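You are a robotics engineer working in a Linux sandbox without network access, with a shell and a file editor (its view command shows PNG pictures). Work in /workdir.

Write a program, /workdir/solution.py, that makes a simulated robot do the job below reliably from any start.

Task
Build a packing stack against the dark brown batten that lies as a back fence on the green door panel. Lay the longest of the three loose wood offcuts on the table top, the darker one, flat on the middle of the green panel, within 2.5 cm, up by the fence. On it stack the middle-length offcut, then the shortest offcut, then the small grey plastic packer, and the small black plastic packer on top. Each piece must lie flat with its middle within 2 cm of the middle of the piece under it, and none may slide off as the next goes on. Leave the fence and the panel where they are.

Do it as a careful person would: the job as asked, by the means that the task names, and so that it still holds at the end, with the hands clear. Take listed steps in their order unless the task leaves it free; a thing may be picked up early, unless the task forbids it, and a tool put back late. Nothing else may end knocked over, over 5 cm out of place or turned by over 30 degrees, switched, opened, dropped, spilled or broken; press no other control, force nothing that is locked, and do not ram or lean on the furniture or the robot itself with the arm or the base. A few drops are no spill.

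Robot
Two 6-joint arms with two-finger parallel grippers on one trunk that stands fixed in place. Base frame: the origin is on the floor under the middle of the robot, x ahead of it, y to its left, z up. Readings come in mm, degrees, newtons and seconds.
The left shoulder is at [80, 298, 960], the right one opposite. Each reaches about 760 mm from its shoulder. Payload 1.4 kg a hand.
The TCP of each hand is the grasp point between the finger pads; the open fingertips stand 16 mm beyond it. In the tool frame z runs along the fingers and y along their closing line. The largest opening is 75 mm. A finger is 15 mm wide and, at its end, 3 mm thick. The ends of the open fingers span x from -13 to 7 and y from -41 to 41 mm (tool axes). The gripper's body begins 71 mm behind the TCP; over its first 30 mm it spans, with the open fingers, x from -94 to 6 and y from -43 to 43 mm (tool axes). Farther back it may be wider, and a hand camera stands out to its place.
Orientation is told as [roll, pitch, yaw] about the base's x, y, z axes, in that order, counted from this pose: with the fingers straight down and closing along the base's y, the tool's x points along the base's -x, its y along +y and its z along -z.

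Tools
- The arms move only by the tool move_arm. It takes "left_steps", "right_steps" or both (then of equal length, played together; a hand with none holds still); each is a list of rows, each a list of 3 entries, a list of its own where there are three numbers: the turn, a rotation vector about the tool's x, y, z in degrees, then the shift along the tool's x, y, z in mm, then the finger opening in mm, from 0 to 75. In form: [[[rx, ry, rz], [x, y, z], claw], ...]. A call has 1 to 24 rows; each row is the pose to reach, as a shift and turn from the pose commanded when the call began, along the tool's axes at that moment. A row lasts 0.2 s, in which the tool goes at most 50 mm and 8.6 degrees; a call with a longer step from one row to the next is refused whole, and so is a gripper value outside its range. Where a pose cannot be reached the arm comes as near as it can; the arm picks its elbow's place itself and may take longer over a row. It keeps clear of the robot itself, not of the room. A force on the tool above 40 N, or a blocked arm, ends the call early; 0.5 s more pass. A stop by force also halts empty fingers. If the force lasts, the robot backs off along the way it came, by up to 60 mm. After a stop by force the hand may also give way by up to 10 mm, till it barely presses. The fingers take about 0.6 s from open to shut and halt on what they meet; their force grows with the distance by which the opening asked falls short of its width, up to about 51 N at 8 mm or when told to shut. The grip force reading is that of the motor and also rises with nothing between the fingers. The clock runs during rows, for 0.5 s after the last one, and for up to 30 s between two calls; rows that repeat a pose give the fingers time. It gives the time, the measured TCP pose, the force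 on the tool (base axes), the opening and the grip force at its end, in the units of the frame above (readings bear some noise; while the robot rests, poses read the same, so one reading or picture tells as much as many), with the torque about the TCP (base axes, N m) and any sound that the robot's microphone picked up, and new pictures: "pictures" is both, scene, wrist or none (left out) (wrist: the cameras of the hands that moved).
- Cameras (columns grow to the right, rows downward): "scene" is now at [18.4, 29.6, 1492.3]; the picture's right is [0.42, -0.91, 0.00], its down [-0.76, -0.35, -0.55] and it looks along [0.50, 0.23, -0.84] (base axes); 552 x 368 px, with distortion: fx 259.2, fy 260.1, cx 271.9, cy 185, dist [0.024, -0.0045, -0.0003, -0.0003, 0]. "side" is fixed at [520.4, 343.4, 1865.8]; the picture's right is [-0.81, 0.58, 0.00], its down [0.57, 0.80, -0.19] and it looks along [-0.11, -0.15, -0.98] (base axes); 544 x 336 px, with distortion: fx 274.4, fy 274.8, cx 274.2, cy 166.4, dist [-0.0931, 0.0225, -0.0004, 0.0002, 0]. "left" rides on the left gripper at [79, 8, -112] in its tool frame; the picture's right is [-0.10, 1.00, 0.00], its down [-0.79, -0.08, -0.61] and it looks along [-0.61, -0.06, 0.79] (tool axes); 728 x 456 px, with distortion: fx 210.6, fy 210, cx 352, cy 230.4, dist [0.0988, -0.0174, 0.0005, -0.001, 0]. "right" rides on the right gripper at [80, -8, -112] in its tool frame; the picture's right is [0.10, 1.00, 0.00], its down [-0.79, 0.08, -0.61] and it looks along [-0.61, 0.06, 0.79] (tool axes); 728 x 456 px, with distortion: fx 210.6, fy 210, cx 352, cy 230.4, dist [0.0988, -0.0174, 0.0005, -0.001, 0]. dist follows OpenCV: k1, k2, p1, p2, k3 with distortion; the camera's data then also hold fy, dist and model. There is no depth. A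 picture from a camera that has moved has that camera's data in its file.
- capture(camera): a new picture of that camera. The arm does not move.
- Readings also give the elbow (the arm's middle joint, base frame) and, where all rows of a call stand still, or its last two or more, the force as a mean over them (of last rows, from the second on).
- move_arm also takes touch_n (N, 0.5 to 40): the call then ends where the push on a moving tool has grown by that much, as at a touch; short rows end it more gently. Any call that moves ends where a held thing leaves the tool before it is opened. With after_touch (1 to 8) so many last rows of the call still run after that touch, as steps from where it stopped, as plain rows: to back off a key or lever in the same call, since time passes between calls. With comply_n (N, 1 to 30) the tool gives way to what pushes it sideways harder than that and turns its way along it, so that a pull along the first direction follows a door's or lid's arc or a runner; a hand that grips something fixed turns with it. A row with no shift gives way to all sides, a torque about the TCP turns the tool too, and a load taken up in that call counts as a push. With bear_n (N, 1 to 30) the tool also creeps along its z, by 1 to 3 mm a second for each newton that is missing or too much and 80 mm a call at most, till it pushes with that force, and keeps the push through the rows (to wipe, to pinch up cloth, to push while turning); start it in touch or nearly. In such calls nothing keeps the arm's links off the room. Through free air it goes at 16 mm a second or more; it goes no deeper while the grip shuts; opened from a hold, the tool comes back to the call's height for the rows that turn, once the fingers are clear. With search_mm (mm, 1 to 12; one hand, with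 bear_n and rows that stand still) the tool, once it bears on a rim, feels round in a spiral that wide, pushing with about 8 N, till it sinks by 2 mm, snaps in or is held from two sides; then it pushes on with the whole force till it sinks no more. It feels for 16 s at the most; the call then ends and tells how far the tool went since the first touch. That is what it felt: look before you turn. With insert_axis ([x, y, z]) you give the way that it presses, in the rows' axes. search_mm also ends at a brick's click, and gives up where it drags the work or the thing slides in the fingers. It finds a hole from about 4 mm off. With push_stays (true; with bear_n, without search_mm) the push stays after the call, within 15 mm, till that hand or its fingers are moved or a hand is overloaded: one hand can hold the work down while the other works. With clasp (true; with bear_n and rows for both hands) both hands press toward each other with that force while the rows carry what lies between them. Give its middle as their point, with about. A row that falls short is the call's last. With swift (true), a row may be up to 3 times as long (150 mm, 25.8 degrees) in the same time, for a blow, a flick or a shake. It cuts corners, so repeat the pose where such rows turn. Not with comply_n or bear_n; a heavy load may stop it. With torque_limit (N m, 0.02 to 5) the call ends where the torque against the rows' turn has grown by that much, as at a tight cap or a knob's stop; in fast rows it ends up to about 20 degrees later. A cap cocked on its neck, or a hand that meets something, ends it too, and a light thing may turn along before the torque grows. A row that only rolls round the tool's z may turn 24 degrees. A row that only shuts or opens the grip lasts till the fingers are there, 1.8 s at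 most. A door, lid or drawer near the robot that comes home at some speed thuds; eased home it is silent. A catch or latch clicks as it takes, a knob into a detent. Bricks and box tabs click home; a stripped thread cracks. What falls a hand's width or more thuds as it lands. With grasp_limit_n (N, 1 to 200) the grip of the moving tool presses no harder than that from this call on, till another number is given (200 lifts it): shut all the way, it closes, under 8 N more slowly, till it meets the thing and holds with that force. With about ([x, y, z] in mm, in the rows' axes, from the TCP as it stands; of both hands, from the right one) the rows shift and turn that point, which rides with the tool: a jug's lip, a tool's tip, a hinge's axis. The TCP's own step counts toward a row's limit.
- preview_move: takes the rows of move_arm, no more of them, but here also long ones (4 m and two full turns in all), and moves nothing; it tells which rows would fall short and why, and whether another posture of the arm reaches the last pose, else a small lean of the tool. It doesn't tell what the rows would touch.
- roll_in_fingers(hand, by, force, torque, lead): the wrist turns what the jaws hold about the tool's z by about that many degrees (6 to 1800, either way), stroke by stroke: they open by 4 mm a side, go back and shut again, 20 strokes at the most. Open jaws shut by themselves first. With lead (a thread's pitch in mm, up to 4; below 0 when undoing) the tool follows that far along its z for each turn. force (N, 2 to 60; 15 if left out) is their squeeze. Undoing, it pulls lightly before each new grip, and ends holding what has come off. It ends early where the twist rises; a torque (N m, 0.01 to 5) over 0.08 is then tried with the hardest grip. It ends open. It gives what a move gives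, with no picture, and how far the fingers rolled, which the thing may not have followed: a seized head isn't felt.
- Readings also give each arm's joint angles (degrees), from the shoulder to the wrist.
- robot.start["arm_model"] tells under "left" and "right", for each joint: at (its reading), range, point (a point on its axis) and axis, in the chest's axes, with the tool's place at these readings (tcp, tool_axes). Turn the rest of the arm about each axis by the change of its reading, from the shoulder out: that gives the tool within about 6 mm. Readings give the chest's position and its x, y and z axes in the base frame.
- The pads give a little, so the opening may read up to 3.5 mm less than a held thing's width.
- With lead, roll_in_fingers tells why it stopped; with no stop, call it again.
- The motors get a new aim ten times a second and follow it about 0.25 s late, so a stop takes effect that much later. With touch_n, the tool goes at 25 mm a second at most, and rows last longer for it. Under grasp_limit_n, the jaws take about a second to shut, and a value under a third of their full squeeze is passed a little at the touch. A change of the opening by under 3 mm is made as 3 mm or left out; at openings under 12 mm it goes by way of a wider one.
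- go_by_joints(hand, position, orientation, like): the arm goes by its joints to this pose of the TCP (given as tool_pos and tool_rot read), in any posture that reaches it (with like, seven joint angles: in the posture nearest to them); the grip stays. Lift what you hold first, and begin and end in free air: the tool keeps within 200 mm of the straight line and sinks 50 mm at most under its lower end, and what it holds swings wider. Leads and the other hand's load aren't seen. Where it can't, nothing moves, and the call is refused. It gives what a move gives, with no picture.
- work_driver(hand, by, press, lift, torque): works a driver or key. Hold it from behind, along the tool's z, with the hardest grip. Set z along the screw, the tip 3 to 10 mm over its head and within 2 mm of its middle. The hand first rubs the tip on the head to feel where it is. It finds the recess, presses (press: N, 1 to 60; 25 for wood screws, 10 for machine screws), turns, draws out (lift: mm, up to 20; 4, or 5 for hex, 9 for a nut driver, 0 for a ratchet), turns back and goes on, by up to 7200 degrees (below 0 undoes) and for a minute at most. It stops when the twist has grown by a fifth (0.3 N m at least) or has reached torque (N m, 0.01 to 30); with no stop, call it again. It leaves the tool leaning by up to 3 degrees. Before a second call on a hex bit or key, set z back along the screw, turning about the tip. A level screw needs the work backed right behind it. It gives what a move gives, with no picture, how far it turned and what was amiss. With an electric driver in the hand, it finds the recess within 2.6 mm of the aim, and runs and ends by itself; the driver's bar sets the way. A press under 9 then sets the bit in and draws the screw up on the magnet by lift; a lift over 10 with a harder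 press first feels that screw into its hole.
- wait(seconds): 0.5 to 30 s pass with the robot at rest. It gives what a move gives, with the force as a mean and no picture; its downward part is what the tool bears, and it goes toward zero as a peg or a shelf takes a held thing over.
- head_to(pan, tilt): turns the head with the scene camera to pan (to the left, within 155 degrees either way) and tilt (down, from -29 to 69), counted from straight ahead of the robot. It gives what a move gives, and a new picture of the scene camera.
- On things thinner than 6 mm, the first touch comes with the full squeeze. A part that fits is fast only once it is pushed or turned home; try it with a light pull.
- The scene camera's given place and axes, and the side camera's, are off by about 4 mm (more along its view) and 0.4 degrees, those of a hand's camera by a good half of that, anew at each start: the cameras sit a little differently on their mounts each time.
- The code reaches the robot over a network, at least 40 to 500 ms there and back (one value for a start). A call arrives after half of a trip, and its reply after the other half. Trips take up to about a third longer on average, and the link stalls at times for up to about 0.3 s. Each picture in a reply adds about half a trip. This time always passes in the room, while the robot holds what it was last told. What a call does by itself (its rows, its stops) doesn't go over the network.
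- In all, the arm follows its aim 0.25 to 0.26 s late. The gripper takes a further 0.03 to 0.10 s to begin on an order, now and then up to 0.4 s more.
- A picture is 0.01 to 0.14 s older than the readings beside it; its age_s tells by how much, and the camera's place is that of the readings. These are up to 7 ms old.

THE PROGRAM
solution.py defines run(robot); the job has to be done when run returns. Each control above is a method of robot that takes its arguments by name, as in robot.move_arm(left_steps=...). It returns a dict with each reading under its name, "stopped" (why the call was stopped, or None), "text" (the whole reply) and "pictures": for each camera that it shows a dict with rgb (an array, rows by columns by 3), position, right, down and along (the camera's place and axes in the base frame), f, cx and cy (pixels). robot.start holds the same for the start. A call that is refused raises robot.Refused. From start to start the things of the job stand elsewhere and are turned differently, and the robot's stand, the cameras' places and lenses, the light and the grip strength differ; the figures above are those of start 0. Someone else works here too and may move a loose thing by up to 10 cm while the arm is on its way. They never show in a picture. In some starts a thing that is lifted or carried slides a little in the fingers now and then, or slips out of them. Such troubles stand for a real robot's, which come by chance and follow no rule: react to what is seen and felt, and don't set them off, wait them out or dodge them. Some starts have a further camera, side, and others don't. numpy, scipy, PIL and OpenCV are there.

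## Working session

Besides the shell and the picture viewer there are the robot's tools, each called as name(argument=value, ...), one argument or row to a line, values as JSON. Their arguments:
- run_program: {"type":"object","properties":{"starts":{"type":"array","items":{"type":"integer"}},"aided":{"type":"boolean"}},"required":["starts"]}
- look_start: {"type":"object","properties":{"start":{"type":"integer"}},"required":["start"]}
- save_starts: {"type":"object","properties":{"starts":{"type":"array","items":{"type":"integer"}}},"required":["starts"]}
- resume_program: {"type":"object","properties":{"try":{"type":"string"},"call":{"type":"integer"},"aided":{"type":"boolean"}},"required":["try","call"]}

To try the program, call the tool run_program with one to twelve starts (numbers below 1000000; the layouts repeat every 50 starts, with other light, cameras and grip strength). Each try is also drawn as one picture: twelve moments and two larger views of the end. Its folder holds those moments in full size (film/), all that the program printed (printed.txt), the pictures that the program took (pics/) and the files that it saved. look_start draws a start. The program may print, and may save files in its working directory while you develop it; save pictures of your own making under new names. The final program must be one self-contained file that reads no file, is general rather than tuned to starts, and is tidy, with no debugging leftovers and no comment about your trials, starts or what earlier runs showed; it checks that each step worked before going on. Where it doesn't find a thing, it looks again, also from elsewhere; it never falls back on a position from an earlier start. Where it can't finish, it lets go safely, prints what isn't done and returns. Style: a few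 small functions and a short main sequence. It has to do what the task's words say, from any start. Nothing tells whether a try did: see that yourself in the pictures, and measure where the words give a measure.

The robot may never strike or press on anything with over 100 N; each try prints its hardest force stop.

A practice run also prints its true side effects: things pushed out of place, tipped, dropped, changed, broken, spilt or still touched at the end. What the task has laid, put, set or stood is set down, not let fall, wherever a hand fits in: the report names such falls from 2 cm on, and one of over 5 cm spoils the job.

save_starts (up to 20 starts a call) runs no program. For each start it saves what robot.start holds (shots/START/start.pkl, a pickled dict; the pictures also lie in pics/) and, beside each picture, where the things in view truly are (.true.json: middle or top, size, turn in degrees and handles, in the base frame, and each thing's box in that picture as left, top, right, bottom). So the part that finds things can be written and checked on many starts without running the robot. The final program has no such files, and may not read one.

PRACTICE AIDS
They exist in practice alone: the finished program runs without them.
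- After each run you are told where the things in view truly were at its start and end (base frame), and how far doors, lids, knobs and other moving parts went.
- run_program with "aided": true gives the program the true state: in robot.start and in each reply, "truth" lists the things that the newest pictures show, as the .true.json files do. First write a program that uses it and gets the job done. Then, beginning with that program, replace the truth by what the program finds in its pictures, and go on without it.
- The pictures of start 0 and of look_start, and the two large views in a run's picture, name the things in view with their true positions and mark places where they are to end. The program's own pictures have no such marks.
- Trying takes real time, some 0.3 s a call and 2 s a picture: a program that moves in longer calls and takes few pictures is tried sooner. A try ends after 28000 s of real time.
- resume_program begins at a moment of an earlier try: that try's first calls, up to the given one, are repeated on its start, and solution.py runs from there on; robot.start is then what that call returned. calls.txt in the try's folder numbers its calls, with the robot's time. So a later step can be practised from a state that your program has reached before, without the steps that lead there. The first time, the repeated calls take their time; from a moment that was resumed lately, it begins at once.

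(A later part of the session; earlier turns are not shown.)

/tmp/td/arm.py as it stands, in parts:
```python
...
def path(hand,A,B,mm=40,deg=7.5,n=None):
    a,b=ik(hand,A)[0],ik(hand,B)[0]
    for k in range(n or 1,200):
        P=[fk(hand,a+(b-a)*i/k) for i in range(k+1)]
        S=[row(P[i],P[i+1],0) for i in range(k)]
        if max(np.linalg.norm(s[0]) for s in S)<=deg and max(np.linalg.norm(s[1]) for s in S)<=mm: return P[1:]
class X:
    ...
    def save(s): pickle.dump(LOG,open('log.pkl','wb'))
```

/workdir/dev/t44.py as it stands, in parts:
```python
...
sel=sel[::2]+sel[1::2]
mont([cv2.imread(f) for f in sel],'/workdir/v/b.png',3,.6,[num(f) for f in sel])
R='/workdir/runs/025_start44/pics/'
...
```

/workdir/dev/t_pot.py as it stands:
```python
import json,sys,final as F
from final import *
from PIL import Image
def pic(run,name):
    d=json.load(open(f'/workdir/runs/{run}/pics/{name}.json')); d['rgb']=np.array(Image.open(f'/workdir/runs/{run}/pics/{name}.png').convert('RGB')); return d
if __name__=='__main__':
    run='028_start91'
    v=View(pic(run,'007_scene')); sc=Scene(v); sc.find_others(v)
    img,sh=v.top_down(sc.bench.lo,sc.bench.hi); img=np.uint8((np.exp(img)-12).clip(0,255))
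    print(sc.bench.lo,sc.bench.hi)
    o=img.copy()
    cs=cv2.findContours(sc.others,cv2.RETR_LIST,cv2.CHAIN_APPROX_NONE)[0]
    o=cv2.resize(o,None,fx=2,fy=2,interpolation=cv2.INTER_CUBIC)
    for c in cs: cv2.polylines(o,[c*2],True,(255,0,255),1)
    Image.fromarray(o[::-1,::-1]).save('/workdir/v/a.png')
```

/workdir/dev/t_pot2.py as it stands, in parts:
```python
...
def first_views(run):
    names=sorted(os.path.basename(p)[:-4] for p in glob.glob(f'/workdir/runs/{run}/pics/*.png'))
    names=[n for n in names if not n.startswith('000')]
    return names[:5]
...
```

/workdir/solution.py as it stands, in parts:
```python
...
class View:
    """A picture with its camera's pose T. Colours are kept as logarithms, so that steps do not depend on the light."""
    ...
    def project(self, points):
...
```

```bash
cd /workdir/dev; export OMP_NUM_THREADS=1 OPENBLAS_NUM_THREADS=1; ls ../runs/030_start141/film; cat > t_end.py <<'E'
import glob,os
from t_pot import *
E={141:(473,169),191:(462,167),145:(500,98),161:(422,-4),148:(455,38),183:(471,132),89:(435,-63),93:(476,80),96:(381,11),97:(393,126),99:(410,124),294:(610,32)}
tiles=[]
for k,(x,y) in E.items():
    run=f'030_start{k}'; names=sorted(os.path.basename(p)[:-4] for p in glob.glob(f'/workdir/runs/{run}/pics/*.png'))[-5:]
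    best=min((View(pic(run,n)) for n in names),key=lambda v:norm(v.T[:3,3]-[x,y,870])+1000*(not (40<v.project(np.array([[x,y,870.]]))[0,1]<330)))
    u,v=best.project(np.array([[x,y,865.]]))[0]
    t=cv2.resize(cv2.getRectSubPix(best.rgb,(170,130),(float(u),float(v))),(391,299),interpolation=cv2.INTER_CUBIC); cv2.putText(t,str(k),(4,20),0,0.7,(255,255,0),2); tiles.append(t)
Image.fromarray(np.vstack([np.hstack(tiles[i:i+4]) for i in range(0,12,4)])).save('/workdir/v/a.png')
tiles=[]
for k in E:
    f=np.array(Image.open(f'/workdir/runs/030_start{k}/film.png').convert('RGB'))[400:600,960:1280].copy(); cv2.putText(f,str(k),(240,190),0,0.6,(255,255,0),2); tiles.append(f)
Image.fromarray(np.vstack([np.hstack(tiles[i:i+4]) for i in range(0,12,4)])).save('/workdir/v/b.png')
E
python3 t_end.py; md5sum ../solution.py ../runs/030_start141/solution.py; grep -n "open(\|import " ../solution.py
```

```text
00_0s.png
01_21s.png
02_86s.png
03_115s.png
04_165s.png
05_205s.png
06_243s.png
07_297s.png
08_379s.png
09_467s.png
10_580s.png
11_676s.png
12bd409347d848628413db53c4443818  ../solution.py
12bd409347d848628413db53c4443818  ../runs/030_start141/solution.py
10:import copy
11:from collections import Counter, namedtuple
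13:import cv2
14:import numpy as np
15:from numpy.linalg import inv, norm
16:from scipy.ndimage import map_coordinates, maximum_filter1d, uniform_filter1d
17:from scipy.optimize import linprog
18:from scipy.spatial.transform import Rotation as Rot
```

View /workdir/v/a.png

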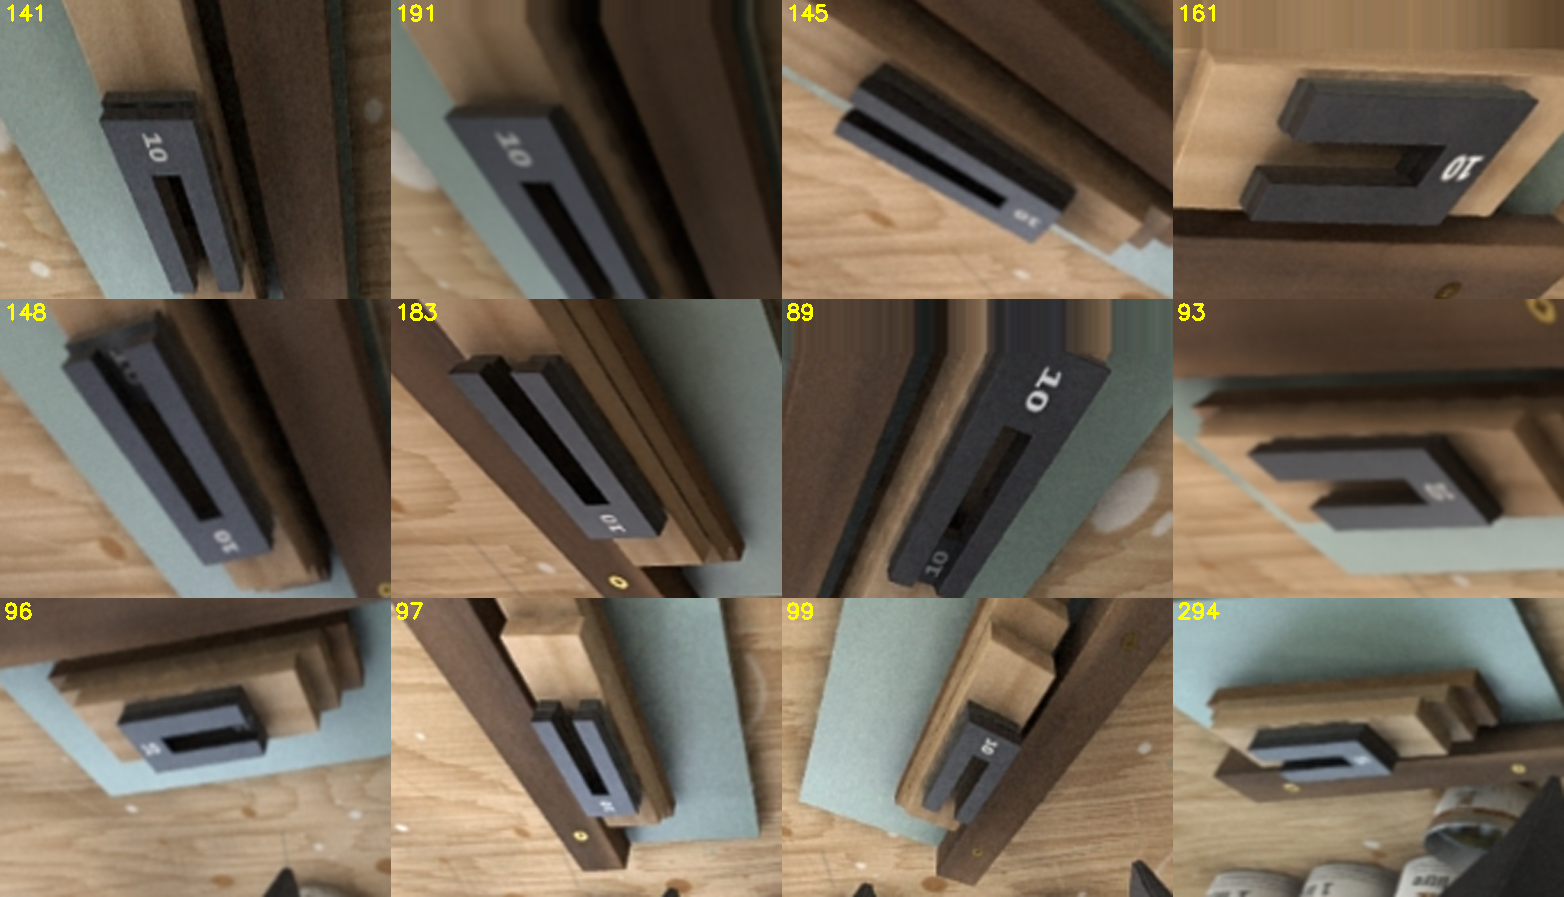

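View /workdir/v/b.png

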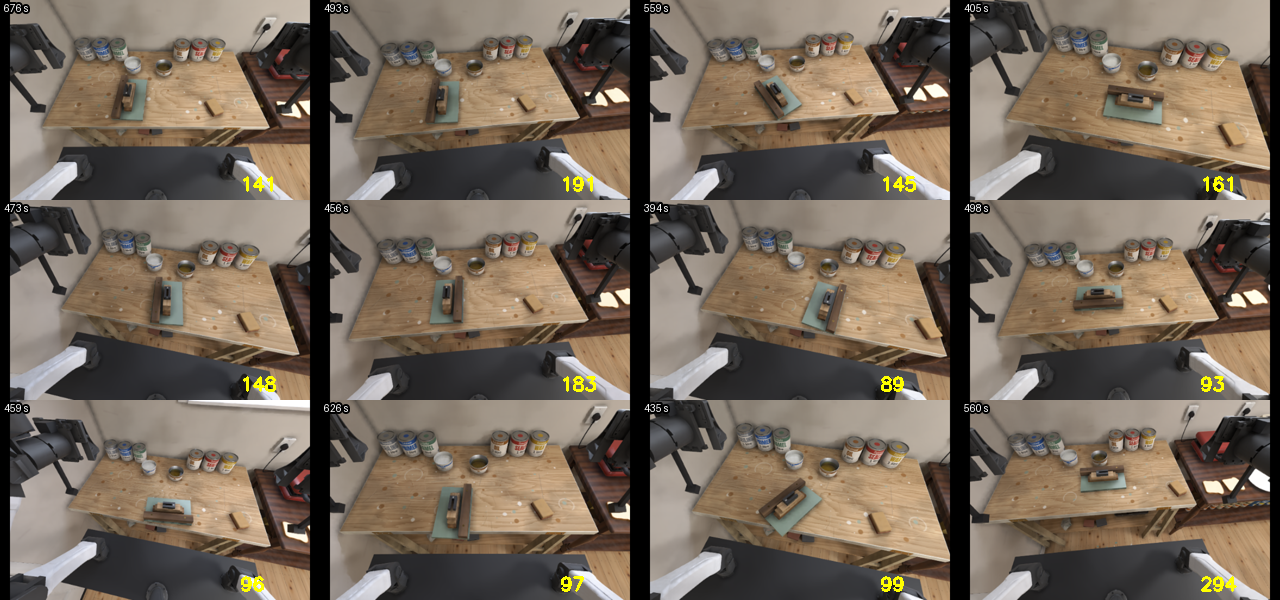

